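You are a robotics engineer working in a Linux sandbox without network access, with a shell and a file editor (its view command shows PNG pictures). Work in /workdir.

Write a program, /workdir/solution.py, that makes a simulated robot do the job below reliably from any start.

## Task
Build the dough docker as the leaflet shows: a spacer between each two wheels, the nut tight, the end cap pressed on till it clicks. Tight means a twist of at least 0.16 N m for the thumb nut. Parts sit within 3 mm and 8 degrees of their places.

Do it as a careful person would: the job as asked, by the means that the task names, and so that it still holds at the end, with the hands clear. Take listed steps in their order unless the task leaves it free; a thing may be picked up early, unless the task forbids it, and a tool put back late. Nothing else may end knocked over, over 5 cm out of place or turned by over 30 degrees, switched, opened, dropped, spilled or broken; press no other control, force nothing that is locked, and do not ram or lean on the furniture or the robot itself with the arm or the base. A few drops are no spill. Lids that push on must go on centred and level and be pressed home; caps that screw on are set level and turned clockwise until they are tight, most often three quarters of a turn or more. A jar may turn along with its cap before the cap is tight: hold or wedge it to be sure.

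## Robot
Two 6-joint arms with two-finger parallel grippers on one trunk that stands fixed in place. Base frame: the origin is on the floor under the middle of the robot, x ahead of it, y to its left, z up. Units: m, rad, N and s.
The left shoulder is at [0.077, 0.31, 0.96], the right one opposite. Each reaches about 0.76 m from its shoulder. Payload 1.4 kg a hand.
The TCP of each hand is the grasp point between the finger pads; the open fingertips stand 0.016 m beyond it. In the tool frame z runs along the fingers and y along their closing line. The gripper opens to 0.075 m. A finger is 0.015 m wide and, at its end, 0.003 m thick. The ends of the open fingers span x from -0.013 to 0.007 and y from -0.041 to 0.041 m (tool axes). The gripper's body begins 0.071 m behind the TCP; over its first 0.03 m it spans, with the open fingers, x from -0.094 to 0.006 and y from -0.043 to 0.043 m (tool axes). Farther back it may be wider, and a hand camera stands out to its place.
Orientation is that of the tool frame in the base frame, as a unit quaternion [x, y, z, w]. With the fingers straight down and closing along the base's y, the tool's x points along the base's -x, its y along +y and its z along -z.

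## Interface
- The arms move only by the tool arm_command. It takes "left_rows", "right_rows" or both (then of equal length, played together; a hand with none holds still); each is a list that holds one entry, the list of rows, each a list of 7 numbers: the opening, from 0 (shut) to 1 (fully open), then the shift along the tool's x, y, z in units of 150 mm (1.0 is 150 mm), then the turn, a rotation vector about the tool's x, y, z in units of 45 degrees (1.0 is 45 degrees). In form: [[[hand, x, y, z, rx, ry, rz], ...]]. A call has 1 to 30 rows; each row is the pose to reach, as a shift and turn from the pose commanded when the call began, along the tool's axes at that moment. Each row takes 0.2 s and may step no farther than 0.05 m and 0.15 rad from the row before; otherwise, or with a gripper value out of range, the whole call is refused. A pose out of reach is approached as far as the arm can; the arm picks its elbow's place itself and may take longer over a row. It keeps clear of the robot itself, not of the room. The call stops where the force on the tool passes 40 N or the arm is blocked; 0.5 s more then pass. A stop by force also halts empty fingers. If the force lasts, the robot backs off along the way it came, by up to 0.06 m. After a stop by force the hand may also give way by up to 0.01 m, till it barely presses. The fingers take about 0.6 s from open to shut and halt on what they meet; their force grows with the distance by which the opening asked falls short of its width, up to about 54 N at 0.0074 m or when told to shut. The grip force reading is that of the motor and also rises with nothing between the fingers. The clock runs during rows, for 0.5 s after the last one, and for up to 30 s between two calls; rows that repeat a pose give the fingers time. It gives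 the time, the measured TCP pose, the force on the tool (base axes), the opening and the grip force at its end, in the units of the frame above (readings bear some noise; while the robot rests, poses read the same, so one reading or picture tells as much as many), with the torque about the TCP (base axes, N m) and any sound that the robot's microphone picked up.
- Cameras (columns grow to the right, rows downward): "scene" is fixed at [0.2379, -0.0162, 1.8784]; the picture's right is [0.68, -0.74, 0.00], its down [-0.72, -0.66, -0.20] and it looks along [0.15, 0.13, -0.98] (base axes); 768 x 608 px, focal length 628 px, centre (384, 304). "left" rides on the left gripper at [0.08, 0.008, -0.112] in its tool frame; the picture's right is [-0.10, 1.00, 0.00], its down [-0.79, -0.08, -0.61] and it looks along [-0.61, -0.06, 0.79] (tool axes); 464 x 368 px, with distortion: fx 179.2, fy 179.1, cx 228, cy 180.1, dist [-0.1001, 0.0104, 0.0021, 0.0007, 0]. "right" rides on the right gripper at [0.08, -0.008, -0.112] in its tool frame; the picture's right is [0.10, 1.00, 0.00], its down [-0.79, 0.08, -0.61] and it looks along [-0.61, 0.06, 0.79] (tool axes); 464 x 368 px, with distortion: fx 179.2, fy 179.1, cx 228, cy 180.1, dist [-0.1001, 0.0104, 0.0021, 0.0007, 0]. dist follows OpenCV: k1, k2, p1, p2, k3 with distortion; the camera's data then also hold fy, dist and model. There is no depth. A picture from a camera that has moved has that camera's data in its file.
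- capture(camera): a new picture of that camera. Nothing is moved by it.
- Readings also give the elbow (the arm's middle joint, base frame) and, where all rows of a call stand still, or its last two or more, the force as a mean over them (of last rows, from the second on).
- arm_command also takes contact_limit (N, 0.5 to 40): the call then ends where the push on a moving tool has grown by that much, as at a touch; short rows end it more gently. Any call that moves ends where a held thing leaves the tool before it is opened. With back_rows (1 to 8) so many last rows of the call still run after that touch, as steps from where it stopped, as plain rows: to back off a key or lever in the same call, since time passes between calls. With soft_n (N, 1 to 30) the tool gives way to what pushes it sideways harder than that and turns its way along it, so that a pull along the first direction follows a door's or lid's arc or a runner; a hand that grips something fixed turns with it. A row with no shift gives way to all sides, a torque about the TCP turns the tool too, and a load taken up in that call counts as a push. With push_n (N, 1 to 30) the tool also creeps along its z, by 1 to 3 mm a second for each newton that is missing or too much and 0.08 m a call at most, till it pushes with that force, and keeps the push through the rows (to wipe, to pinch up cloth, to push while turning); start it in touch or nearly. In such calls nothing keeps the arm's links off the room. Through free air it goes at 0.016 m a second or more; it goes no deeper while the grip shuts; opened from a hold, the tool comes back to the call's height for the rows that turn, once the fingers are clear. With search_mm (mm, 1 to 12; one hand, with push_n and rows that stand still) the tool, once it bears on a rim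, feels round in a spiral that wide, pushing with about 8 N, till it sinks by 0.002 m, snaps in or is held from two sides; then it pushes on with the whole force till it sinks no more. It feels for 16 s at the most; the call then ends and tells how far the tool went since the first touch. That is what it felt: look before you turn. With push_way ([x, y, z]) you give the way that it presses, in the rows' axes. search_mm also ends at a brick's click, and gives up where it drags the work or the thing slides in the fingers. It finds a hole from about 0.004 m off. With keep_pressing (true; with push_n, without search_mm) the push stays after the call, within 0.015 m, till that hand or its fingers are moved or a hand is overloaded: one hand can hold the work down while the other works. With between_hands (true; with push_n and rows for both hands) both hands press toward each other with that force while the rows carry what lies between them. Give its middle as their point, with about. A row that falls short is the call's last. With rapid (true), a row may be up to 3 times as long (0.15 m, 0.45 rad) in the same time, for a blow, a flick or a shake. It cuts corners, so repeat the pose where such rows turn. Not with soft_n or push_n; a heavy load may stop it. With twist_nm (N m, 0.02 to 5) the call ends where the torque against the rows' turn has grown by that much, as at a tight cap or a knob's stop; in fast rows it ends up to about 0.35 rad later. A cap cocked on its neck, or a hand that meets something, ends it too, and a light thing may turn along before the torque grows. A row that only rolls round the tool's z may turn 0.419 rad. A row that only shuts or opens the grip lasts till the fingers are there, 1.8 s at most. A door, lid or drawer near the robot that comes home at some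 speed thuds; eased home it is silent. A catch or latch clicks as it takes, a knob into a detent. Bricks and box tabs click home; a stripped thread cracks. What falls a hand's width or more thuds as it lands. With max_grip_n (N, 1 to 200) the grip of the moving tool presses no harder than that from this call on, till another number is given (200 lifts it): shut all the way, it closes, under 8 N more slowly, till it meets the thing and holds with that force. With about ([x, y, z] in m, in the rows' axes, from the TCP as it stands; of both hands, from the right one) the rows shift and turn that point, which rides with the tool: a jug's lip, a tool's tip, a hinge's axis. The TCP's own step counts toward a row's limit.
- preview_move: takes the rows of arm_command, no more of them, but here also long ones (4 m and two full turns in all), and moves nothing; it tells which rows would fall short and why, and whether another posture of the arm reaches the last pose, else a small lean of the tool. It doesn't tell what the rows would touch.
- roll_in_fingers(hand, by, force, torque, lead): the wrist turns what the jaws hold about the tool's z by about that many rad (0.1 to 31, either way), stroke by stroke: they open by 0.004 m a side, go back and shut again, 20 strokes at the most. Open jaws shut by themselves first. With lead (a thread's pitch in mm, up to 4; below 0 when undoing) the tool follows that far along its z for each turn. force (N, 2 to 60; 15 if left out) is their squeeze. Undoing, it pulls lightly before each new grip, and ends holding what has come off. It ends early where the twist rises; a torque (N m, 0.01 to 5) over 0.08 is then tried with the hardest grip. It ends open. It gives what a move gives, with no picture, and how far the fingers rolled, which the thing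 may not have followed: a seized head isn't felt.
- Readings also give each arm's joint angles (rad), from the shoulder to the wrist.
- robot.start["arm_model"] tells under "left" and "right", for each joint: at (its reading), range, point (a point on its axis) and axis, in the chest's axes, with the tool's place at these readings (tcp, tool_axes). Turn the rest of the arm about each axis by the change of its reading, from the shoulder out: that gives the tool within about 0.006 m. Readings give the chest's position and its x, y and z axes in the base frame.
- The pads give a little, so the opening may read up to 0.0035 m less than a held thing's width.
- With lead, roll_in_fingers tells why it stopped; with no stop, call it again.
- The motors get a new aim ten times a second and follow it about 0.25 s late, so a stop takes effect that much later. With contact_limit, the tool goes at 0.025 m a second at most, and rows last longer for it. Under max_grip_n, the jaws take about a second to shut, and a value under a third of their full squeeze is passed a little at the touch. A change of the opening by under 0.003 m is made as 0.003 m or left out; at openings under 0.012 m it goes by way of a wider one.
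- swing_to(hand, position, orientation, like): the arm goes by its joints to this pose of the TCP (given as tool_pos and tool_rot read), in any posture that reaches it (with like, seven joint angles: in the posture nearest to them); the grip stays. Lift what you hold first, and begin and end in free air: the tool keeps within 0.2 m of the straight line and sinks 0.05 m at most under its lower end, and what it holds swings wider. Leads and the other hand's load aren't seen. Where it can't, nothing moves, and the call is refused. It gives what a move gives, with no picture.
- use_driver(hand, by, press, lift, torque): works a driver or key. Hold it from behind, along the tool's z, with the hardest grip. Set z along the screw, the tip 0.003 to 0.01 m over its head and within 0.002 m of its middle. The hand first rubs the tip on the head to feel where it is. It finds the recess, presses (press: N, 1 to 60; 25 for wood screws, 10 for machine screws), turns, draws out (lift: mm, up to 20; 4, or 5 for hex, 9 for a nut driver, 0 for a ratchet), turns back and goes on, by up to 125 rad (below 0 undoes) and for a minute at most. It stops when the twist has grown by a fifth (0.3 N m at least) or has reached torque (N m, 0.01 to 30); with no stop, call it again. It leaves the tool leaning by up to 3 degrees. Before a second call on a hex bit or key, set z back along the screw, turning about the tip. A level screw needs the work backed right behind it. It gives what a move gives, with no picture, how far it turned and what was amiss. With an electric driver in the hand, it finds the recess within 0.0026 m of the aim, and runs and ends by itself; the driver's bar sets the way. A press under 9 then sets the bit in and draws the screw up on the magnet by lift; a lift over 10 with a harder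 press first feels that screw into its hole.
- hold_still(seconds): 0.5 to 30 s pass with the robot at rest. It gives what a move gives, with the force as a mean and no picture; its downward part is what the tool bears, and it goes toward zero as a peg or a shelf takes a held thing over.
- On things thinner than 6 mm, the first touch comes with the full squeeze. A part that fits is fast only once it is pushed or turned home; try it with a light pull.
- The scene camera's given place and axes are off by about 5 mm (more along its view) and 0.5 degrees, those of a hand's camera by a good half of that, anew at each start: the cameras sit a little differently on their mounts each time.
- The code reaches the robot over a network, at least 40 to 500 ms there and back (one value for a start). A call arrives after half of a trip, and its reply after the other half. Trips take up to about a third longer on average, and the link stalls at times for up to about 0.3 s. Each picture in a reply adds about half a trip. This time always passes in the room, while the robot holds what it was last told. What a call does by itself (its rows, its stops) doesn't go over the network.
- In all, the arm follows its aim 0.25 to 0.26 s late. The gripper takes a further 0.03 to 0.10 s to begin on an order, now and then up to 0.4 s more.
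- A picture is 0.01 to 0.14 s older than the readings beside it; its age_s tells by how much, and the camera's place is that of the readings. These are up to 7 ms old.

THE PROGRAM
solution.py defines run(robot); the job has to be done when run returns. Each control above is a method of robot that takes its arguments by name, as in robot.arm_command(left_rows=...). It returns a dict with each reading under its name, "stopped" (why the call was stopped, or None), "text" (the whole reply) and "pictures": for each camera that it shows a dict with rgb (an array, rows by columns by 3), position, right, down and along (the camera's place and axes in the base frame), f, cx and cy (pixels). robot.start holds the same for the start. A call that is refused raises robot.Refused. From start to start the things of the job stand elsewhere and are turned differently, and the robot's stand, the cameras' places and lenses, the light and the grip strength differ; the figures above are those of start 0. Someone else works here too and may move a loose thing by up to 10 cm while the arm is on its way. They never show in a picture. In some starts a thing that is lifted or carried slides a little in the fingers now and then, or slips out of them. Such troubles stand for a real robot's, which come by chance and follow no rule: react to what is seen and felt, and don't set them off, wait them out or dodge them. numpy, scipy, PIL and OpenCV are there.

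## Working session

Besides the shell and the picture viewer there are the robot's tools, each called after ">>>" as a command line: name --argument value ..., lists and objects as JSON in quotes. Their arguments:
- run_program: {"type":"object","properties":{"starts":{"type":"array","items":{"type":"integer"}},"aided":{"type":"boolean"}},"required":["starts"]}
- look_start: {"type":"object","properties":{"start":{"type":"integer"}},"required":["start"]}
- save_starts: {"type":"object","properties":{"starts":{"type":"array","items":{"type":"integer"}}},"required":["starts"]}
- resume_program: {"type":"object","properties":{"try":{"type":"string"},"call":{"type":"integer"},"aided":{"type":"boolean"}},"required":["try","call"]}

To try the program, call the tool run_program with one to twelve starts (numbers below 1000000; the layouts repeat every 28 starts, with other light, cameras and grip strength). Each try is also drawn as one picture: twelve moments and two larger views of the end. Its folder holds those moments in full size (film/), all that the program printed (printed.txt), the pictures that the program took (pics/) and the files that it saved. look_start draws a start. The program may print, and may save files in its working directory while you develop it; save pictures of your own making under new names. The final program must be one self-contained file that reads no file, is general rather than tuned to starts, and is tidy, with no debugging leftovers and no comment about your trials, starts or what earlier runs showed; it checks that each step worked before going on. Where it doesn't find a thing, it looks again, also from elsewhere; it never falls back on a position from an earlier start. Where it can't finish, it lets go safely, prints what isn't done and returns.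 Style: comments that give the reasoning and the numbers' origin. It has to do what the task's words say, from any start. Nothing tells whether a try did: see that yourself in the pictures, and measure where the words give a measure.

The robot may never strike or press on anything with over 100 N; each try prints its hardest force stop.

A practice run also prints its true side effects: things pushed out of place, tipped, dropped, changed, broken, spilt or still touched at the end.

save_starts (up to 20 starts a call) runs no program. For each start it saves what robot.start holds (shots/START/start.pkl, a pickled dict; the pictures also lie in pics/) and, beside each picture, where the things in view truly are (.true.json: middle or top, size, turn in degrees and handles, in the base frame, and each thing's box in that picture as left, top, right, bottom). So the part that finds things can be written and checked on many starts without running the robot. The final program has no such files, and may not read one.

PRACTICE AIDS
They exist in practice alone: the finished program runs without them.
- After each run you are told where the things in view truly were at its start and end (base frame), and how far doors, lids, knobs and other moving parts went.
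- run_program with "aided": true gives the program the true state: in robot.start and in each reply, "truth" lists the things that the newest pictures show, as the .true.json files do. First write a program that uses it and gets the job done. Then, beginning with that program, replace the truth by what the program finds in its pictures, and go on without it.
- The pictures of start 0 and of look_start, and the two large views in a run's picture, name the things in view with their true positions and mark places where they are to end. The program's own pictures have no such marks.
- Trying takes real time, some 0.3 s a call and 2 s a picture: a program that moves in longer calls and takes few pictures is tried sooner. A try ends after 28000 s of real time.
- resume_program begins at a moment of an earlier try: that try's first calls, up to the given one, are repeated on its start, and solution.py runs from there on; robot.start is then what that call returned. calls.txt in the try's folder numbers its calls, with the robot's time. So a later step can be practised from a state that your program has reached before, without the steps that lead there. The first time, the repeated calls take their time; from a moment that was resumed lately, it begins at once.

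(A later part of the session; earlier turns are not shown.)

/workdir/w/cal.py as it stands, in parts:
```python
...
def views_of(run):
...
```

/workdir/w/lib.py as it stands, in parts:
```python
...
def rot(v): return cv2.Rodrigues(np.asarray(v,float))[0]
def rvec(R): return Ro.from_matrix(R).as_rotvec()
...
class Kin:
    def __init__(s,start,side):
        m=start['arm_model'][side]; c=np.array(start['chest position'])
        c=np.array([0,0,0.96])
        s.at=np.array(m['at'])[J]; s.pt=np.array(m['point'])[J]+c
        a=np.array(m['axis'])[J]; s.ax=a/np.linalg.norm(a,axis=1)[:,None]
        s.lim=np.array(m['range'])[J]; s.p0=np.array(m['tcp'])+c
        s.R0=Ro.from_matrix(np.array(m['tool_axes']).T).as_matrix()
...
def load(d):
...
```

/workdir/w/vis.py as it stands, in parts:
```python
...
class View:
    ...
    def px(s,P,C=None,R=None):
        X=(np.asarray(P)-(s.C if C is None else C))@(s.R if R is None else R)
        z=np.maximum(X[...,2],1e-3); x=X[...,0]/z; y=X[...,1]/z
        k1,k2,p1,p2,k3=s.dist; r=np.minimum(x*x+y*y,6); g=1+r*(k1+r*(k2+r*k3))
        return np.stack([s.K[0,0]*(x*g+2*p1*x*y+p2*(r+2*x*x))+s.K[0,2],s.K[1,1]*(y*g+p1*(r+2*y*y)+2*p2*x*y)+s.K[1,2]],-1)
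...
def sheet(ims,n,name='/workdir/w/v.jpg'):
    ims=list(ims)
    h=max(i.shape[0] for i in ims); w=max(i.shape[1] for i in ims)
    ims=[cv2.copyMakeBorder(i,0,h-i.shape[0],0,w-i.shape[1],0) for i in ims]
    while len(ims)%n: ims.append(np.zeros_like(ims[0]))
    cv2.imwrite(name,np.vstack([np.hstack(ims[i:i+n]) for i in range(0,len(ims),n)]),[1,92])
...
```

```bash
cd /workdir; cat w/vis.py; cat w/cal.py; cat w/cal3.py; cat w/t7.py; cat w/up.py
```

```text
from lib import *
TABLE=0.740
UP=np.array([0,0,1.])
SIZE={'bush':(0.0095,0.008),'spacer':(0.0125,0.008),'wheel':(0.0168,0.009),'nut':(0.015,0.012),'cap':(0.007,0.012)}
BORE=0.0046
PIN_REACH=0.029
def ramp(x,a,b): return np.clip((x-a)/(b-a),0,1)
def ring(r,n=24):
    a=np.arange(n)*2*np.pi/n
    return np.c_[r*np.cos(a),r*np.sin(a),np.zeros(n)]
class View:
    def __init__(s,pic):
        s.rgb=pic['rgb']; s.h,s.w=s.rgb.shape[:2]
        s.K=np.array([[pic['f'],0,pic['cx']],[0,pic.get('fy',pic['f']),pic['cy']],[0,0,1.]])
        s.dist=np.array(pic.get('dist',np.zeros(5)),float)
        s.C=np.array(pic['position'],float); s.R=Ro.from_matrix(np.c_[pic['right'],pic['down'],pic['along']]).as_matrix()
        s.C0,s.R0=s.C,s.R
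        f=np.log(cv2.GaussianBlur(s.rgb.astype('f4'),(0,0),0.6)+8)
        u=f[...,2]-f[...,1]; v=f[...,0]-f[...,1]; l=f[...,1]
        wood=(u<-0.07)&(u>-0.4)&(v>-0.12)&(v<0.16)&(l>4.6)
        yy,xx=np.mgrid[0:s.h:4,0:s.w:4]
        P=s.hit(np.c_[xx.ravel(),yy.ravel()],TABLE)
        near=(np.hypot(P[:,0]-0.48,P[:,1]-0.1)<0.38).reshape(xx.shape)&wood[::4,::4]
        us,vs=u[::4,::4][near],v[::4,::4][near]
        if len(us)<20: u0,v0=-0.19,0.02
        else:
            u0=np.percentile(us,30)
            for _ in range(4):
                m=abs(us-u0)<0.05; u0,v0=np.median(us[m]),np.median(vs[m])
        s.u0,s.v0=u0,v0
        du,dv=u-u0,v-v0
        wood=((abs(du)<0.07)&(abs(dv)<0.06)).astype('f4')
        l0=np.median(l[wood>0]) if wood.any() else l.mean()
        wood*=l>l0-0.8
        sm=lambda a:cv2.blur(cv2.blur(a,(31,31)),(31,31))
        dl=l-(sm(l*wood)+0.02*l0)/(sm(wood)+0.02)
        s.du,s.dv,s.dl,s.wood=du,dv,dl,wood
        grey=ramp(abs(dv+0.06),0.2,0.13)
        s.alpha={'spacer':ramp(du,0.05,0.65)*ramp(dv,-0.08,-0.16),
                 'bush':ramp(-du,0.04,0.42)*ramp(dv+0.35*du,0.16,0.08),
                 'cap':ramp(dv,0.1,0.75),
                 'wheel':ramp(du,0.025,0.18)*ramp(du,0.45,0.35)*ramp(dl,-0.9,-0.55)*grey,
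                 'nut':ramp(-dl,0.2,0.95)*grey*ramp(du,-0.1,0.03),
                 'jig':ramp(dv,0.04,0.2)*ramp(dv,0.6,0.5)*ramp(dl,0.1,-0.1)}
    def px(s,P,C=None,R=None):
        X=(np.asarray(P)-(s.C if C is None else C))@(s.R if R is None else R)
        z=np.maximum(X[...,2],1e-3); x=X[...,0]/z; y=X[...,1]/z
        k1,k2,p1,p2,k3=s.dist; r=np.minimum(x*x+y*y,6); g=1+r*(k1+r*(k2+r*k3))
        return np.stack([s.K[0,0]*(x*g+2*p1*x*y+p2*(r+2*x*x))+s.K[0,2],s.K[1,1]*(y*g+p1*(r+2*y*y)+2*p2*x*y)+s.K[1,2]],-1)
    def ray(s,uv):
        uv=np.asarray(uv,float)
        n=cv2.undistortPointsIter(uv.reshape(-1,1,2),s.K,s.dist,None,None,(cv2.TERM_CRITERIA_COUNT,20,0)).reshape(-1,2)
        d=np.c_[n,np.ones(len(n))]@s.R.T
        return (d/np.linalg.norm(d,axis=1)[:,None]).reshape(uv.shape[:-1]+(3,))
    def hit(s,uv,z):
        d=s.ray(uv); return s.C+d*((z-s.C[2])/np.minimum(d[...,2],-1e-3))[...,None]
    def top(s,c,half,res,z,img=None):
        g=np.arange(-half,half,res); Y,X=np.meshgrid(c[1]-g,c[0]-g)
        uv=s.px(np.stack([X,Y,np.full_like(X,z)],-1)).astype('f4')
        return cv2.remap(s.rgb if img is None else img,uv[...,0],uv[...,1],cv2.INTER_CUBIC)
def solids(kind,yaw=0.):
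    r,h=SIZE[kind]; e=np.array([0,0,h/2])
    out=[np.r_[ring(r)+e,ring(r)-e]]
    if kind=='wheel':
        c=ring(1,8)[:,[2,0,1]]
        pin=np.r_[c*0.0033+[r-0.001,0,0],c*0.001+[PIN_REACH,0,0]]
        out+=[pin@rot([0,0,yaw+i*np.pi/5]).T for i in range(10)]
    return out
def draw(polys,x0,y0,w,h,S=4):
    m=np.zeros((h*S,w*S),'u1')
    for p in polys:
        q=np.round(((p-[x0,y0]+0.5)*S-0.5)*16).astype('i4')
        cv2.fillConvexPoly(m,cv2.convexHull(q),255,cv2.LINE_8,4)
    return cv2.resize(m,(w,h),interpolation=cv2.INTER_AREA).astype('f4')/255
def match(v,kind,X,yaw=0.,Rp=np.eye(3),hide=None):
    """returns pixel of middle, score"""
    r,h=SIZE[kind]
    polys=[v.px(X+p@Rp.T) for p in solids(kind,yaw)]
    hole=v.px(X+(ring(BORE*1.25)+[0,0,h/2])@Rp.T)
    allp=np.vstack(polys); shift=np.zeros(2)
    for it in range(6):
        x0,y0=np.maximum(np.floor(allp.min(0)+shift-5),0).astype(int); x1,y1=np.minimum(np.ceil(allp.max(0)+shift+6),[v.w,v.h]).astype(int)
        if x1-x0<6 or y1-y0<6: return None,0
        w,hh=x1-x0,y1-y0
        m0=draw([p+shift for p in polys],x0,y0,w,hh)
        m=cv2.GaussianBlur(m0,(0,0),1.1)
        a=v.alpha[kind][y0:y1,x0:x1]
        W=1-np.minimum(1,2*cv2.GaussianBlur(draw([hole+shift],x0,y0,w,hh),(0,0),0.8)) if kind!='cap' else np.ones_like(m)
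        W=W*(cv2.GaussianBlur(m0,(0,0),2.0)>0.02)
        if hide is not None: W=W*(1-hide[y0:y1,x0:x1])
        gy,gx=np.gradient(m)
        A=np.stack([m,-gx,-gy,np.hypot(gx,gy),cv2.Laplacian(m,-1)],-1).reshape(-1,5); b=a.ravel(); ww=W.ravel()
        for _ in range(2):
            c=np.linalg.solve((A*ww[:,None]).T@A+1e-3*np.eye(5),(A*ww[:,None]).T@b)
            res=b-A@c; ww=W.ravel()/(1+(res/0.25)**2)
        if c[0]<0.2: return None,0
        d=np.clip(c[1:3]/c[0],-2,2); shift=shift+d
        if np.abs(d).max()<0.1: break
    ww=W.ravel(); mm=m.ravel()-np.average(m.ravel(),weights=ww); bb=b-np.average(b,weights=ww)
    score=(ww*mm*bb).sum()/np.sqrt((ww*mm*mm).sum()*(ww*bb*bb).sum()+1e-9)
    v.dbg=c
    return v.px(X)+shift,score
def wheel_yaw(v,X):
    a=np.arange(80)*2*np.pi/80
    P=X+np.concatenate([ring(r,80) for r in (0.021,0.023,0.025)])
    uv=v.px(P).astype('f4'); s=cv2.remap(v.alpha['wheel'],uv[None,:,0],uv[None,:,1],cv2.INTER_LINEAR)[0]
    z=(s*np.exp(10j*np.tile(a,3))).mean()
    return np.angle(z)/10,abs(z)
def detect(v,kinds=SIZE):
    out=[]
    for kind in kinds:
        r,h=SIZE[kind]; z=TABLE+h/2
        m=(v.alpha[kind]>0.55).astype('u1')
        cs,_=cv2.findContours(m,cv2.RETR_EXTERNAL,cv2.CHAIN_APPROX_NONE)
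        for c in cs:
            if len(c)<6: continue
            x,y,w,hh=cv2.boundingRect(c)
            if x<2 or y<2 or x+w>v.w-2 or y+hh>v.h-2: continue
            mo=cv2.moments(c)
            if mo['m00']<4: continue
            X=v.hit([mo['m10']/mo['m00'],mo['m01']/mo['m00']],z)
            d=X-v.C; dist=np.linalg.norm(d)
            if -d[2]/dist<0.25 or np.hypot(X[0]-0.45,X[1]-0.1)>0.7: continue
            area=cv2.contourArea(cv2.convexHull(v.px(X+solids(kind)[0]).astype('f4')))*(1.5 if kind=='wheel' else 1)
            if not 0.4<(mo['m00']+len(c)/2)/area<2.0: continue
            yaw=0
            for _ in range(2 if kind=='wheel' else 1):
                if kind=='wheel': yaw,amp=wheel_yaw(v,X)
                uv,sc=match(v,kind,X,yaw)
                if uv is None: break
                X=v.hit(uv,z)
            if uv is None or sc<0.75: continue
            p=v.px(X+ring(PIN_REACH+0.004 if kind=='wheel' else r*1.25+0.006,32)).astype('f4')
            wood=cv2.remap(v.wood,p[None,:,0],p[None,:,1],cv2.INTER_LINEAR).mean()
            if wood<0.3 or (kind=='wheel' and amp<0.035): continue
            out.append(dict(kind=kind,X=X,uv=uv,score=sc,yaw=yaw,wood=wood,amp=amp if kind=='wheel' else 0,c=v.dbg))
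    return out
def annotate(v,D,S=2):
    im=cv2.resize(v.rgb[...,::-1],None,fx=S,fy=S,interpolation=cv2.INTER_CUBIC)
    for d in D:
        for p in solids(d['kind'],d['yaw']):
            cv2.polylines(im,[cv2.convexHull((((v.px(d['X']+p)+0.5)*S-0.5)*16).astype('i4'))],True,(255,0,255),1,cv2.LINE_AA,4)
        cv2.putText(im,'%s%.2f'%(d['kind'][0],d['score']),tuple((d['uv']*S+8).astype(int)),0,0.45,(0,0,0),1)
    return im
def sheet(ims,n,name='/workdir/w/v.jpg'):
    ims=list(ims)
    h=max(i.shape[0] for i in ims); w=max(i.shape[1] for i in ims)
    ims=[cv2.copyMakeBorder(i,0,h-i.shape[0],0,w-i.shape[1],0) for i in ims]
    while len(ims)%n: ims.append(np.zeros_like(ims[0]))
    cv2.imwrite(name,np.vstack([np.hstack(ims[i:i+n]) for i in range(0,len(ims),n)]),[1,92])
NAMES={'brass bush':'bush','pin wheel':'wheel','blue spacer':'spacer','thumb nut':'nut'}
def truth(s):
    th={}
    for c in('scene','left','right'):
        for t in json.load(open(f'/workdir/shots/{s%28}/pics/000_{c}.true.json'))['things']: th[tuple(t['centre'])]=t
    return [(NAMES[t['name']],np.array(t['centre']),t['yaw']) for t in th.values()]
from vis import *
import sys
def views_of(run):
    L=load(run); st=L[0][2]; K={s:Kin(st,s) for s in('left','right')}
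    out=[]; last=st; prev={s:np.array(st[s+'_joint angles'])[J] for s in K}; dirn={s:np.zeros(6) for s in K}
    for n,kw,r in L:
        if 'left_tool_pos' in r:
            last=r
            for s in K:
                q=np.array(r[s+'_joint angles'])[J]; dirn[s]=np.where(abs(q-prev[s])>0.004,np.sign(q-prev[s]),dirn[s]); prev[s]=q
        for c,p in r['pictures'].items():
            if c=='scene': continue
            v=View(p); v.side=c; v.q=prev[c]; v.dir=dirn[c].copy(); v.k=K[c]; v.last=last; out.append(v)
    return out
def assoc(v,T):
    D=detect(v); best=(0,None)
    if not D: return []
    rays=v.ray(np.array([d['uv'] for d in D])); tr=np.array([p-v.C for k,p,_ in T]); tr/=np.linalg.norm(tr,axis=1)[:,None]
    same=np.array([[d['kind']==k for k,_,_ in T] for d in D])
    for i,j in zip(*np.nonzero(same&(rays@tr.T>np.cos(0.2)))):
        R=rot(np.cross(rays[i],tr[j]))
        for tol in (0.06,0.04):
            a=np.arccos(np.clip((rays@R.T)@tr.T,-1,1))+9*~same
            m=a.argmin(1); ok=a.min(1)<tol
            if ok.sum()>=2: R=Ro.align_vectors(tr[m[ok]],rays[ok])[0].as_matrix()
        sc=np.exp(-(a.min(1)/0.03)**2).sum()
        if sc>best[0]: best=(sc,[(D[i],m[i]) for i in np.nonzero(ok)[0]])
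    return best[1] or []
if __name__=='__main__':
    run=sys.argv[1]; T=truth(int(run.split('start')[1])); V=views_of(run)
    for v in V:
        v.obs=assoc(v,T)
        if len(v.obs)<5: continue
        P=np.array([T[j][1] for d,j in v.obs]); uv=np.array([d['uv'] for d,j in v.obs])
        f=lambda x:(v.px(P,v.C0+x[:3],rot(x[3:])@v.R0)-uv).ravel()
        r=least_squares(f,np.zeros(6),loss='soft_l1',f_scale=0.5); x=r.x
        Rt=Ro.from_quat(v.last[v.side+'_tool_rot']).as_matrix(); tcp=np.array(v.last[v.side+'_tool_pos'])
        dt=x[:3]+(rot(x[3:])-np.eye(3))@(tcp-v.C0)
        print(v.side,len(P),'rms %.2f'%np.sqrt((r.fun**2).mean()),'dTCP',(dt*1000).round(1),'rot(tool)',np.degrees(Rt.T@x[3:]).round(2),'q',v.q.round(2),'mount',(Rt.T@(v.C0-tcp)*1000).round(1))
from cal import *
run=sys.argv[1]; T=truth(int(run.split('start')[1])); V=views_of(run)
for v in V: v.obs=assoc(v,T)
V=[v for v in V if len(v.obs)>=3]
P0=np.array([t[1] for t in T])
def prep(v):
    p,R,A,P=v.k.fk(v.q,True); v.A,v.P,v.tcp,v.Rt=A,P,p,R
    # gravity torque from rough masses
    ms=[(1.2,(P[1]+P[2])/2,1),(0.9,(P[2]+P[3])/2,2),(0.4,P[4],3),(0.4,P[5],4),(0.7,P[5]+0.07*R[:,2],5)]
    v.g=np.array([sum(m*np.cross(c-P[j],[0,0,-9.81])@A[j] for m,c,l in ms if l>=j) for j in range(6)])
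    v.uv=np.array([d['uv'] for d,j in v.obs]); v.ix=np.array([j for d,j in v.obs])
for v in V: prep(v)
def pose(v,x):
    dq=x[:6]+x[6:12]*v.g+x[12:18]*v.dir+x[18:24]*np.tanh(v.g/0.05)+x[36:42]*np.sin(v.q)+x[42:48]*np.cos(v.q)
    C=v.C0+v.Rt@x[24:27]; R=v.R0@rot(x[27:30])
    for j in range(5,-1,-1):
        r=rot(v.A[j]*dq[j]); C=v.P[j]+r@(C-v.P[j]); R=r@R
    r=rot(x[33:36]); return v.P[0]+r@(C-v.P[0])+x[30:33],r@R
def fit(name,sig):
    sig=np.array(sig,float); on=np.nonzero(sig)[0]; n=len(on)
    def un(y):
        X=np.zeros((2,48)); X[:,on]=y[:2*n].reshape(2,n)*sig[on]; P=P0.copy(); P[:,:2]+=y[2*n:].reshape(-1,2)*0.0003
        return X,P
    def f(y):
        X,P=un(y); return np.r_[np.concatenate([(v.px(P[v.ix],*pose(v,X[int(v.side=='right')]))-v.uv).ravel() for v in V])/0.3,y]
    r=least_squares(f,np.zeros(2*n+2*len(P0)),loss='soft_l1',f_scale=2); X,P=un(r.x)
    res=r.fun[:-len(r.x)]*0.3
    print(name,'rms px %.3f'%np.sqrt((res**2).mean()),'med %.3f'%np.median(abs(res)))
    for x in X:
        print('   ',*[f'{nm} {(x[a:b]*k).round(2)}' for nm,a,b,k in(('off',0,6,57.3),('sag',6,12,57.3),('dir',12,18,57.3),('play',18,24,57.3),('ct',24,27,1000),('cr',27,30,57.3),('bt',30,33,1000),('br',33,36,57.3),('sin',36,42,57.3),('cos',42,48,57.3)) if sig[a:b].any()])
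    return X,P
def S(off=.06,sag=0,dr=0,play=0,ct=.003,cr=.005,bt=0,br=0,h=0): return [off]*6+[sag]*6+[dr]*6+[play]*6+[ct]*3+[cr]*3+[bt]*3+[br]*3+[h]*12

X,P=fit('off+sag+base+dir',S(sag=.01,bt=.02,br=.02,dr=.005))
for v in V:
    v.C,v.R=pose(v,X[int(v.side=='right')])
    C,R=v.C,v.R
    r=least_squares(lambda x:np.r_[(v.px(P[v.ix],C+x[:3],rot(x[3:])@R)-v.uv).ravel()/0.2,x[:3]/0.0007,x[3:]/0.002],np.zeros(6))
    v.C,v.R=C+r.x[:3],rot(r.x[3:])@R
pickle.dump((V,P,T),open('posed_%s.pkl'%run.split('/')[-1],'wb'))
if len(sys.argv)>2:
    vr=[v for v in V if v.side=='right'][-1]
    Rt=vr.R@vr.R0.T@vr.Rt; pt=vr.C+vr.R@vr.R0.T@(vr.tcp-vr.C0)
    ims=[]
    VL=[v for v in V if v.side=='left']
    for i,y,half,res in ((6,0.04,0.06,0.0002),(7,0.04,0.06,0.0002),(8,0.04,0.06,0.0002),(7,0,0.18,0.0006),(8,0,0.18,0.0006),(9,0,0.18,0.0006)):
        v=VL[i]; g=np.arange(-half,half,res); x0,z0=(-0.035,-0.035) if y else (-0.03,-0.13)
        X,Z=np.meshgrid(x0+g,z0+g); uv=v.px(pt+np.stack([X,X*0+y,Z],-1)@Rt.T).astype('f4')
        im=cv2.remap(v.rgb,uv[...,0],uv[...,1],cv2.INTER_CUBIC)[...,::-1]; im=(255*(im/255.)**0.55).astype('u1')
        st=0.01 if y else 0.02
        for a in np.arange(-0.3,0.3,st):
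            for b in np.arange(-0.3,0.3,st): cv2.circle(im,(int((a-x0+half)/res),int((b-z0+half)/res)),4 if abs(a)+abs(b)<1e-6 else 1,(0,0,255),-1)
        ims.append(im)
    sheet(ims,3)
from vis import *
def find_jig(v):
    best=None
    n,lab,st,ce=cv2.connectedComponentsWithStats((v.alpha['spacer']>0.5).astype('u1'))
    for i in range(1,n):
        if st[i,4]<60: continue
        yy,xx=np.nonzero(lab==i); P=v.hit(np.c_[xx,yy],0.825)[:,:2]; c=P.mean(0)
        w,E=np.linalg.eigh(np.cov(P.T))
        if not 0.02<np.sqrt(w[1])<0.04: continue
        for sg in(1,-1):
            a=E[:,1]*sg; o=c-0.113*a; b=np.array([-a[1],a[0]])
            Q=np.array([[*(o+x*a+y*b),0.75] for x in np.linspace(-0.025,0.155,12) for y in(-0.026,0.026)])
            uv=v.px(Q).astype('f4'); sc=cv2.remap(v.alpha['jig'],uv[None,:,0],uv[None,:,1],1).mean()
            if best is None or sc>best[0]: best=(sc,o,np.arctan2(a[1],a[0]),np.sqrt(w))
    return best
if __name__=='__main__':
  out={}
  for s in range(28):
    d=pickle.load(open(f'../shots/{s}/start.pkl','rb'))
    v=View(d['pictures']['scene']); j=find_jig(v); D=detect(v); T=truth(s)
    off=np.median([min((p[:2]-x['X'][:2] for k,p,_ in T if k==x['kind']),key=np.linalg.norm) for x in D if x['kind']!='cap'],0)
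    o=j[1]+off; parts=[(k,p) for k,p,_ in T]+[('cap',x['X']+[*off,0]) for x in D if x['kind']=='cap']
    out[s]=(o,j[2],parts)
    bl,br=np.array([0.06,0.3]),np.array([0.06,-0.3])
    far=sorted([(round(float(min(np.linalg.norm(p[:2]-bl),np.linalg.norm(p[:2]-br))),3),k) for k,p in parts])
    Rj=rot([0,0,j[2]])[:2,:2]; loc=np.array([(p[:2]-o)@Rj for k,p in parts])
    print(s,'sc %.2f'%j[0],o.round(3),'yaw %.0f'%np.degrees(j[2]),'rL %.3f rR %.3f'%(np.linalg.norm(o-bl),np.linalg.norm(o-br)),far[-3:],far[0],loc.min(0).round(2),loc.max(0).round(2))
  pickle.dump(out,open('layouts.pkl','wb'))
  d=pickle.load(open(f'../shots/0/start.pkl','rb')); k=Kin(d,'right')
  for z in (0.93,0.745):
   for r in (0.42,0.46,0.5,0.54,0.58,0.62,0.66,0.7):
    row=[]
    for th in (-10,0,10,20,25,30,35,40,45,50,55):
        ok=[dy for dy in range(-120,121,10) if (lambda o:o[1]<1e-4 and o[2].min()>0.02)(k.ik(np.array([0.06+r,-0.3,z]),down(np.radians(dy),np.radians(th)),[0,0.9,1.0,1,1.57,-np.radians(dy)]))]
        ok=[o for o in ok if o>=0]
        row.append('%d:%s'%(th,'%d..%d'%(min(ok),max(ok)) if ok else '-'))
    print(z,r,*row)
import cv2,sys,numpy as np
# up.py scale cols files...
s=float(sys.argv[1]); n=int(sys.argv[2]); ims=[cv2.resize(cv2.imread(f),None,fx=s,fy=s,interpolation=cv2.INTER_CUBIC) for f in sys.argv[3:]]
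for i,f in zip(ims,sys.argv[3:]): cv2.putText(i,f.split('/')[-1],(5,18),0,0.6,(0,255,255),1)
h=max(i.shape[0] for i in ims); w=max(i.shape[1] for i in ims)
ims=[cv2.copyMakeBorder(i,0,h-i.shape[0],0,w-i.shape[1],0) for i in ims]
while len(ims)%n: ims.append(np.zeros_like(ims[0]))
cv2.imwrite('w/v.jpg',np.vstack([np.hstack(ims[i:i+n]) for i in range(0,len(ims),n)]),[1,92])
```

View /workdir/start0/pics/000_scene.png

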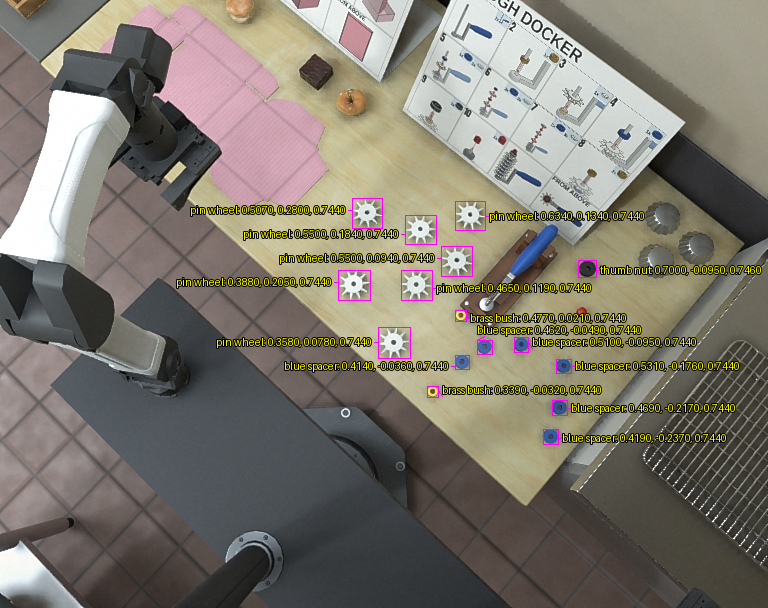

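```bash
cd /workdir; ls runs/006_start1 runs/006_start1/pics runs/006_start1/film; python3 w/up.py 1.5 2 $(ls runs/006_start1/pics/*right.png | tail -4)
```

```text
runs/006_start1:
calls.txt
film
film.png
log.pkl
pics
printed.txt
solution.py

runs/006_start1/film:
00_0s.png
01_6s.png
02_12s.png
03_12s.png
04_18s.png
05_24s.png
06_30s.png
07_38s.png
08_43s.png
09_43s.png
10_48s.png
11_48s.png

runs/006_start1/pics:
000_left.json
000_left.png
000_right.json
000_right.png
000_scene.json
000_scene.png
002_right.json
002_right.png
004_right.json
004_right.png
007_right.json
007_right.png
009_right.json
009_right.png
012_right.json
012_right.png
014_right.json
014_right.png
016_left.json
016_left.png
019_left.json
019_left.png
021_left.json
021_left.png
024_left.json
024_left.png
026_left.json
026_left.png
028_left.json
028_left.png
031_left.json
031_left.png
033_left.json
033_left.png
035_left.json
035_left.png
038_left.json
038_left.png
040_left.json
040_left.png
043_left.json
043_left.png
045_left.json
045_left.png
048_left.json
048_left.png
```

View /workdir/w/v.jpg

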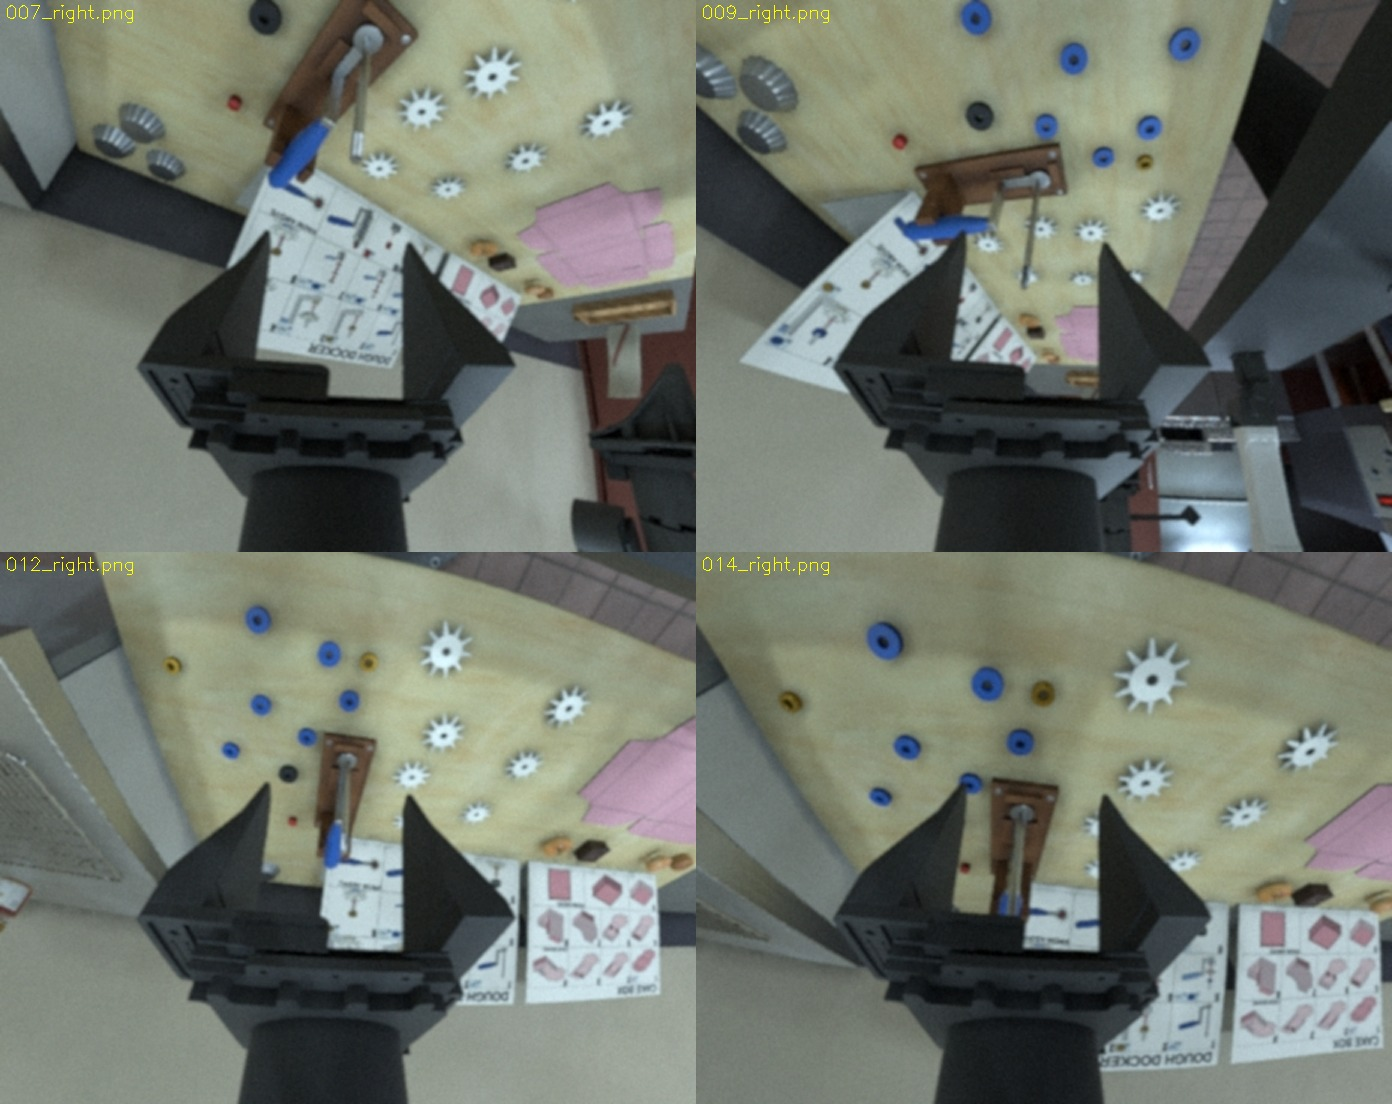

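```bash
cd /workdir/w; cat > t8.py <<'E'
from vis import *
lay=pickle.load(open('layouts.pkl','rb'))
ims=[]
for s in range(28):
    d=pickle.load(open(f'../shots/{s}/start.pkl','rb'))
    o=[]
    for side in ('left','right'):
        p=d['pictures'][side]; R=Ro.from_quat(d[side+'_tool_rot']).as_matrix()
        o.append((R.T@(np.array(p['position'])-d[side+'_tool_pos'])*1000).round(1)); o.append((R.T@np.array(p['along'])).round(3)); o.append(round(p['f'],1))
    if s<10: print(s,d['chest position'],*o)
    v=View(d['pictures']['scene']); og,yaw,parts=lay[s]
    g=np.arange(-0.45,0.5,0.004); Y,X=np.meshgrid(-g,0.1-g[20:-20]); P=np.stack([X,Y,X*0+0.86],-1)@rot([0,0,yaw]).T+[*og,0]
    uv=v.px(P).astype('f4'); im=cv2.remap(v.rgb,uv[...,0],uv[...,1],cv2.INTER_LINEAR)[...,::-1].copy()
    for y in (-0.3,0): cv2.line(im,(int((0.45-y)/0.004),0),(int((0.45-y)/0.004),300),(0,0,255),1)
    cv2.putText(im,str(s),(3,14),0,0.5,(0,255,255),1); ims.append(im)
print(d['arm_model']['right'])
sheet(ims,7)
E
python3 t8.py
```

```text
0 [0.0, 0.0001, 0.9599] [  80.4    8.7 -111.7] [-0.608 -0.061  0.792] 179.2 [  79.1   -7.9 -111.6] [-0.607  0.06   0.792] 179.2
1 [0.0001, 0.0, 0.96] [  80.2    8.6 -111.4] [-0.608 -0.06   0.791] 179.2 [  79.6   -8.  -111.6] [-0.609  0.059  0.791] 179.2
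2 [0.0001, 0.0001, 0.96] [  80.1    7.3 -111.4] [-0.611 -0.062  0.79 ] 179.2 [  80.5   -7.9 -111.7] [-0.61   0.059  0.791] 179.2
3 [-0.0, -0.0002, 0.9599] [  80.8    7.9 -111.7] [-0.609 -0.06   0.791] 179.2 [  79.3   -6.7 -111.6] [-0.609  0.059  0.791] 179.2
4 [0.0001, 0.0001, 0.9597] [  79.8    8.6 -111.6] [-0.609 -0.061  0.79 ] 179.2 [  79.8   -8.3 -111.1] [-0.61   0.058  0.791] 179.2
5 [-0.0001, -0.0001, 0.96] [  80.1    8.4 -111.6] [-0.608 -0.061  0.792] 179.2 [  79.2   -7.9 -111.8] [-0.608  0.06   0.791] 179.2
6 [0.0003, -0.0, 0.9599] [  79.3    7.3 -111.5] [-0.608 -0.06   0.791] 179.2 [  80.4   -7.8 -111.8] [-0.609  0.059  0.791] 179.2
7 [-0.0001, -0.0, 0.96] [  80.5    7.3 -111.4] [-0.609 -0.059  0.791] 179.2 [  81.    -7.4 -111.3] [-0.611  0.059  0.79 ] 179.2
8 [0.0, -0.0, 0.9602] [  80.     8.5 -111.6] [-0.609 -0.059  0.791] 179.2 [  79.2   -8.2 -111.7] [-0.609  0.059  0.791] 179.2
9 [0.0, -0.0, 0.96] [  79.8    7.4 -111.6] [-0.607 -0.059  0.792] 179.2 [  80.7   -8.3 -111.7] [-0.607  0.061  0.792] 179.2
{'at': [0.43092, 0.09268, 0.0, 1.55544, 1.49051, 1.56486, 0.42813], 'range': [[-2.58309, 3.01942], [-1.53589, 2.05949], [0.0, 0.0], [0.03491, 3.05433], [-1.53589, 1.53589], [0.03491, 3.10669], [-2.05949, 2.05949]], 'point': [[0.06, -0.3, -0.0409], [0.0782, -0.2916, 0.0], [0.0782, -0.2916, 0.0], [0.1003, -0.2814, 0.2629], [0.3265, -0.1775, 0.3038], [0.3626, -0.1609, 0.2299], [0.3267, -0.1772, 0.1945]], 'axis': [[0.0, 0.0, 1.0], [-0.4177, 0.9086, 0.0], [0.0, 0.0, 0.0], [-0.4177, 0.9086, 0.0], [-0.4177, 0.9086, 0.0], [-0.9086, -0.4177, -0.003], [0.0003, 0.0066, -1.0]], 'slides': [False, False, False, False, False, False, False], 'tcp': [0.2828, -0.1764, 0.0635], 'tool_axes': [[-1.0, -0.0027, -0.0003], [-0.0027, 1.0, 0.0066], [0.0003, 0.0066, -1.0]]}
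```

View /workdir/w/v.jpg

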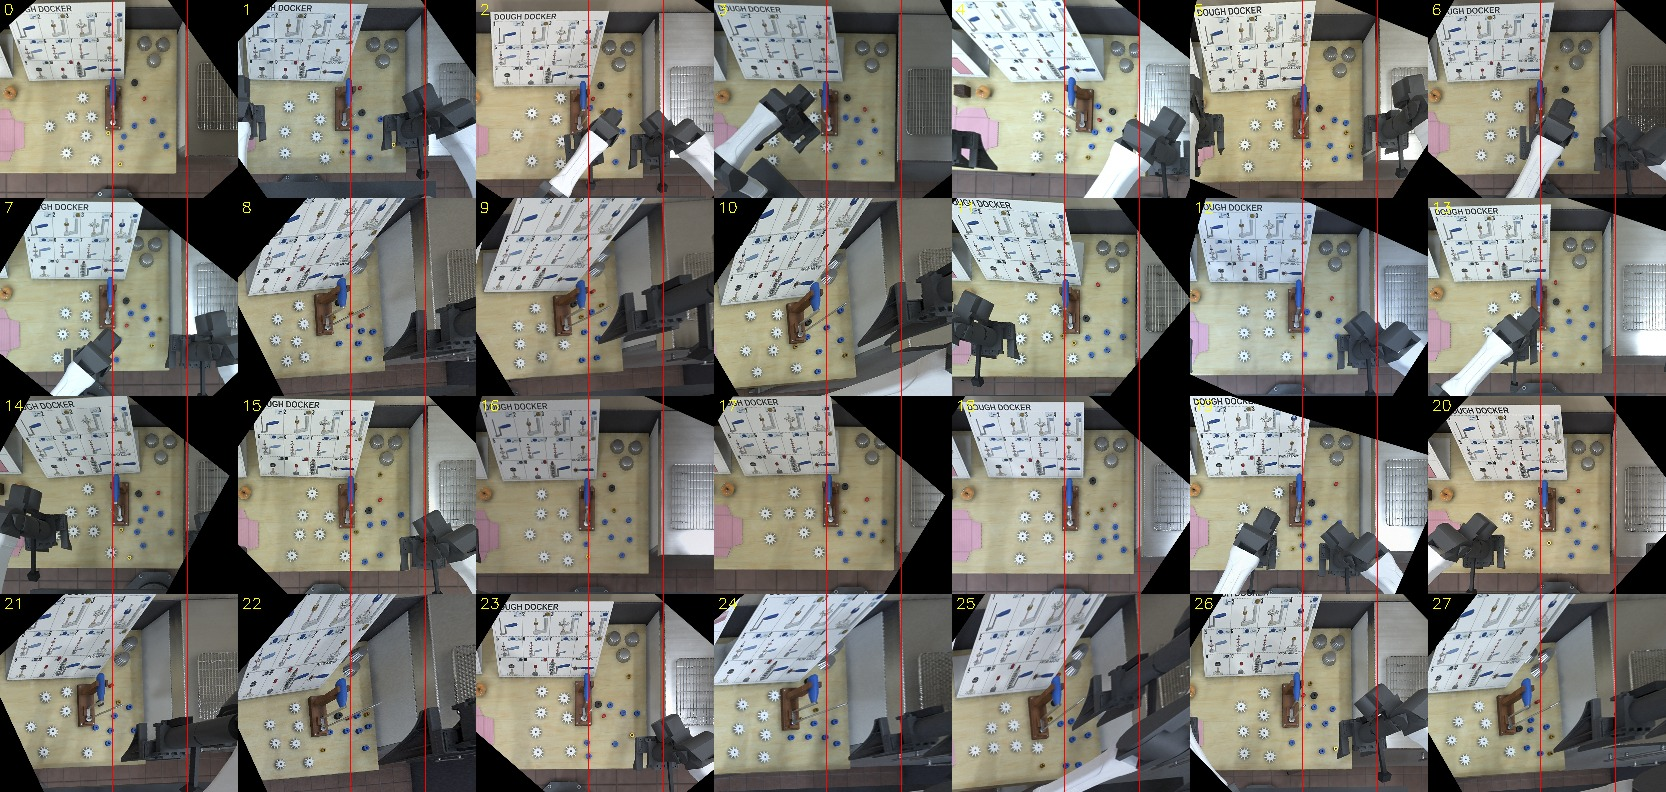

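```bash
cd /workdir/w; cat > t9.py <<'E'
from cal import *
for run in ('../runs/006_start1','../runs/004_start1'):
  V=views_of(run)
  for v in V:
    R=Ro.from_quat(v.last[v.side+'_tool_rot']).as_matrix(); p=np.array(v.last[v.side+'_tool_pos'])
    pk,Rk=v.k.fk(v.q)
    print(v.side,(R.T@(v.C0-p)*1000).round(1),rvec(R.T@v.R0).round(4),'| fk',(Rk.T@(v.C0-pk)*1000).round(1),rvec(Rk.T@v.R0).round(4),((p-pk)*1000).round(1))
L=load('../runs/006_start1')
print(L[1][2]['text']); print({k:v for k,v in L[2][2]['pictures']['right'].items() if k!='rgb'})
E
python3 t9.py
```

```text
right [  79.6   -8.  -111.6] [-0.5327 -0.4839  1.416 ] | fk [  79.4   -8.2 -111.6] [-0.5321 -0.4828  1.4162] [ 0.1 -0.1 -0. ]
left [  80.2    8.6 -111.4] [-0.4959 -0.5466  1.6043] | fk [  80.2    8.4 -111.6] [-0.4953 -0.5465  1.6043] [-0.1 -0.2  0.2]
right [  79.6   -8.2 -111.5] [-0.5332 -0.4831  1.4163] | fk [  79.7   -8.  -111.7] [-0.5321 -0.4835  1.4155] [-0.2  0.1  0.2]
right [  78.4   -8.1 -111.9] [-0.5351 -0.4828  1.4124] | fk [  78.5   -8.1 -111.8] [-0.5377 -0.4831  1.413 ] [0.1 0.1 0.1]
right [  79.3   -8.6 -111.3] [-0.5323 -0.4834  1.4191] | fk [  79.4   -8.5 -111.5] [-0.5325 -0.4843  1.4189] [-0.2 -0.   0.1]
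right [  79.7   -8.3 -111.2] [-0.5354 -0.4836  1.418 ] | fk [  79.7   -8.1 -111.3] [-0.534  -0.4814  1.4177] [-0.3 -0.2 -0.1]
right [  79.3   -7.6 -111.5] [-0.5317 -0.4829  1.4155] | fk [  79.3   -7.6 -111.5] [-0.5343 -0.4811  1.4162] [0.  0.4 0. ]
right [  79.3   -7.6 -110.9] [-0.5345 -0.4863  1.4126] | fk [  79.2   -7.6 -111.1] [-0.5354 -0.4866  1.4144] [ 0.1 -0.1  0.2]
left [  80.3    8.3 -111.4] [-0.4958 -0.5468  1.6043] | fk [  79.9    8.  -111. ] [-0.4945 -0.5467  1.6037] [ 0.3 -0.4 -0.3]
left [  80.5    8.4 -111.8] [-0.4942 -0.5487  1.6023] | fk [  80.6    8.4 -111.8] [-0.4932 -0.5476  1.6025] [-0.1  0.1 -0.2]
left [  79.6    8.2 -111.5] [-0.4959 -0.5459  1.6023] | fk [  80.1    8.3 -111.6] [-0.4934 -0.5449  1.6026] [-0.7 -0.1 -0.5]
left [  80.7    8.  -111.5] [-0.4952 -0.5483  1.6016] | fk [  80.6    7.8 -111.5] [-0.4943 -0.5483  1.6005] [-0.2 -0.1 -0.1]
left [  80.9    7.4 -111.5] [-0.4978 -0.5479  1.5986] | fk [  80.6    7.7 -111.9] [-0.4956 -0.5482  1.6008] [-0.  -0.   0.3]
left [  80.5    8.  -111.9] [-0.4947 -0.5485  1.601 ] | fk [  80.5    7.6 -111.7] [-0.4942 -0.548   1.6001] [-0.4 -0.1 -0.2]
left [  80.2    7.5 -111.5] [-0.495  -0.5496  1.6007] | fk [  80.2    7.6 -111.8] [-0.4958 -0.5489  1.6012] [0.2 0.2 0.3]
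left [  81.3    8.4 -111.2] [-0.4946 -0.5476  1.6006] | fk [  81.4    7.8 -111. ] [-0.4929 -0.5462  1.5992] [-0.5  0.1 -0.4]
left [  80.6    7.5 -111.9] [-0.4957 -0.5481  1.601 ] | fk [  80.2    7.7 -112. ] [-0.4953 -0.5483  1.6018] [ 0.1 -0.3  0.3]
left [  80.1    8.1 -111.6] [-0.4932 -0.5467  1.6015] | fk [  80.4    8.2 -111.9] [-0.4935 -0.5475  1.6017] [-0.2  0.2  0.3]
left [  80.5    8.3 -111.5] [-0.4967 -0.5465  1.602 ] | fk [  80.5    8.6 -111.7] [-0.4959 -0.5468  1.6014] [0.1 0.3 0.2]
left [  80.4    7.9 -111.7] [-0.4947 -0.5453  1.6027] | fk [  80.     8.3 -111.7] [-0.497  -0.5473  1.6008] [0.7 0.2 0.4]
left [  80.5    8.1 -111.7] [-0.4938 -0.5474  1.6012] | fk [  80.4    8.3 -111.5] [-0.4957 -0.546   1.6008] [ 0.3  0.4 -0.1]
left [  80.4    8.2 -111.7] [-0.4937 -0.5479  1.6022] | fk [  80.4    8.3 -111.5] [-0.4952 -0.547   1.6015] [ 0.2  0.2 -0.1]
right [  79.6   -8.  -111.6] [-0.5327 -0.4839  1.416 ] | fk [  79.4   -8.2 -111.6] [-0.5321 -0.4828  1.4162] [ 0.1 -0.1 -0. ]
left [  80.2    8.6 -111.4] [-0.4959 -0.5466  1.6043] | fk [  80.2    8.4 -111.6] [-0.4953 -0.5465  1.6043] [-0.1 -0.2  0.2]
right [  80.6   -9.3 -110.8] [-0.5372 -0.4864  1.4179] | fk [  80.7   -9.1 -110.9] [-0.5372 -0.4847  1.4178] [-0.3  0.2  0. ]
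right [  79.4   -8.1 -111.6] [-0.5329 -0.482   1.4162] | fk [  79.4   -7.9 -111.5] [-0.5347 -0.4816  1.4168] [-0.   0.3 -0. ]
right [  79.6   -8.  -110.8] [-0.534  -0.4838  1.4177] | fk [  80.    -8.  -110.8] [-0.5314 -0.4813  1.4183] [-0.4 -0.3 -0.6]
right [  80.    -8.5 -111.1] [-0.5285 -0.4846  1.4182] | fk [  80.1   -8.5 -111.2] [-0.5291 -0.4845  1.4184] [-0.1 -0.   0.1]
right [  79.6   -7.9 -111.2] [-0.5328 -0.4831  1.4174] | fk [  80.1   -8.  -111.2] [-0.5328 -0.4813  1.4195] [-0.3 -0.5 -0.5]
right [  79.5   -7.3 -111. ] [-0.5314 -0.4828  1.4189] | fk [  79.5   -7.6 -111.3] [-0.532  -0.4836  1.4192] [-0.2 -0.3  0.4]
right [  78.2   -8.3 -111.5] [-0.5382 -0.4799  1.4136] | fk [  78.3   -8.4 -111.2] [-0.5372 -0.4801  1.413 ] [-0.  -0.2 -0.3]
right [  79.3   -8.4 -111.1] [-0.5327 -0.4812  1.4174] | fk [  79.3   -8.4 -111.2] [-0.5323 -0.4841  1.4173] [ 0.2 -0.2  0.2]
right [  79.3   -7.7 -111.4] [-0.5339 -0.4811  1.4162] | fk [  79.6   -7.3 -111.6] [-0.5339 -0.4821  1.4163] [-0.4  0.2 -0. ]
right [  79.5   -9.1 -111.9] [-0.5336 -0.483   1.4172] | fk [  79.3   -9.3 -111.9] [-0.5334 -0.4838  1.4182] [ 0.2 -0.3  0.1]
right [  79.8   -8.3 -111. ] [-0.5322 -0.4821  1.4172] | fk [  80.    -8.4 -111. ] [-0.5322 -0.4815  1.4169] [-0.2 -0.1 -0.1]
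right [  79.8   -8.1 -111.2] [-0.5347 -0.483   1.4152] | fk [  79.6   -7.6 -111.5] [-0.5328 -0.481   1.4167] [-0.2  0.5 -0.1]
right [  79.6   -8.1 -111.6] [-0.5323 -0.4854  1.4167] | fk [  79.5   -8.2 -111.4] [-0.5338 -0.483   1.4163] [-0.2  0.2 -0.2]
right [  79.2   -7.6 -111.4] [-0.5319 -0.4844  1.4202] | fk [  79.2   -7.8 -111.2] [-0.5333 -0.4849  1.4206] [ 0.2 -0.2 -0.2]
right [  79.6   -7.5 -111.5] [-0.5329 -0.4824  1.4144] | fk [  79.7   -7.5 -111.4] [-0.5329 -0.4826  1.4166] [-0.1 -0.1 -0.1]
right [  79.7   -7.9 -111.9] [-0.5305 -0.4802  1.4165] | fk [  79.7   -8.  -112.2] [-0.5313 -0.481   1.4172] [ 0.1 -0.1  0.3]
right [  79.7   -7.7 -112.5] [-0.5358 -0.4813  1.4145] | fk [  79.3   -7.4 -112.4] [-0.534  -0.4812  1.4153] [ 0.2  0.2 -0.2]
left [  80.5    8.3 -111.8] [-0.4957 -0.5472  1.6027] | fk [  80.5    8.3 -111.4] [-0.4953 -0.5463  1.6015] [ 0.1  0.1 -0.4]
left [  80.4    8.1 -112. ] [-0.4948 -0.547   1.6006] | fk [  80.5    7.7 -111.7] [-0.4936 -0.5474  1.6016] [-0.3 -0.4 -0.3]
left [  80.3    7.8 -111.6] [-0.4954 -0.5477  1.6005] | fk [  80.4    8.  -111.7] [-0.4952 -0.5482  1.6028] [-0.1  0.1  0.1]
left [  80.3    8.2 -112.2] [-0.496  -0.5457  1.6029] | fk [  80.6    8.5 -112. ] [-0.4945 -0.5463  1.6032] [-0.2  0.2 -0.4]
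left [  79.7    7.9 -111.5] [-0.4984 -0.5436  1.6017] | fk [  79.5    7.9 -111.6] [-0.4983 -0.5452  1.6018] [ 0.1 -0.1  0.4]
left [  80.5    8.2 -111.5] [-0.4943 -0.5467  1.6013] | fk [  80.5    8.3 -111.8] [-0.4965 -0.5482  1.6016] [ 0.3 -0.1  0.5]
left [  81.5    8.6 -111.9] [-0.4931 -0.5516  1.6056] | fk [  81.3    8.7 -111.9] [-0.494  -0.5518  1.6052] [ 0.2 -0.3  0.1]
left [  80.7    7.9 -111.9] [-0.4951 -0.5478  1.6001] | fk [  80.6    7.7 -111.8] [-0.496  -0.5479  1.5997] [-0.1 -0.1 -0. ]
right [  79.3   -7.9 -111.8] [-0.532  -0.4822  1.4152] | fk [  79.4   -8.2 -111.6] [-0.5318 -0.4813  1.4164] [-0.1 -0.4 -0.3]
left [  80.5    7.5 -111.7] [-0.4971 -0.5478  1.6004] | fk [  80.2    7.5 -111.5] [-0.495  -0.5491  1.601 ] [-0.3 -0.3 -0.1]
right [  79.3   -7.9 -111.8] [-0.5319 -0.4823  1.4156] | fk [  79.4   -8.2 -111.6] [-0.5317 -0.4814  1.4169] [-0.1 -0.4 -0.3]
left [  80.5    7.6 -111.7] [-0.497  -0.5478  1.6003] | fk [  80.3    7.5 -111.5] [-0.4949 -0.549   1.6009] [-0.4 -0.2 -0.2]
left [  79.9    8.6 -111.9] [-0.4974 -0.5464  1.6013] | fk [  80.4    8.8 -111.7] [-0.4943 -0.5459  1.6016] [-0.3 -0.  -0.8]
left [  80.5    8.5 -111.8] [-0.4961 -0.5442  1.6038] | fk [  80.1    8.5 -111.7] [-0.4961 -0.5438  1.6018] [0.3 0.2 0.2]
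t: 1.4
left_tool_pos: [0.306, 0.2984, 1.0215]
left_tool_rot: [0.004, 1.0, -0.002, -0.001]
left_force: [-0.9, 0.4, -0.5]
left_wrist_torque: [0.01, 0.01, 0.02]
left_grip_width: 0.075
left_finger_force: 0.1
left_joint angles: [0.005, 0.08, 0.0, 1.578, 1.485, 1.567, -0.003]
left_elbow: [0.1009, 0.3002, 1.2232]
right_tool_pos: [0.3009, -0.2498, 1.0023]
right_tool_rot: [-0.085, 0.993, 0.006, 0.086]
right_force: [2.4, 2.1, 2.4]
right_wrist_torque: [-0.06, 0.09, -0.1]
right_grip_width: 0.075
right_finger_force: 0.0
right_joint angles: [0.204, -0.087, 0.0, 1.805, 1.251, 1.578, 0.033]
right_elbow: [0.057, -0.3011, 1.2229]
right joints allow a turn about the tool's z of: [2.094, -2.269]
chest position: [0.0001, 0.0, 0.96]
chest axes: [[1.0, 0.0, 0.0], [0.0, 1.0, 0.0], [0.0, 0.0, 1.0]]
{'position': array([ 0.2061, -0.2742,  1.0985]), 'right': array([-0.263 ,  0.9646, -0.0188]), 'down': array([0.6478, 0.1911, 0.7375]), 'along': array([ 0.7149,  0.1818, -0.6751]), 'f': 179.2, 'cx': 228.0, 'cy': 180.1, 'fy': 179.1, 'dist': array([-0.1001,  0.0104,  0.0021,  0.0007,  0.    ]), 'model': 'radial', 'age_s': 0.019}
```

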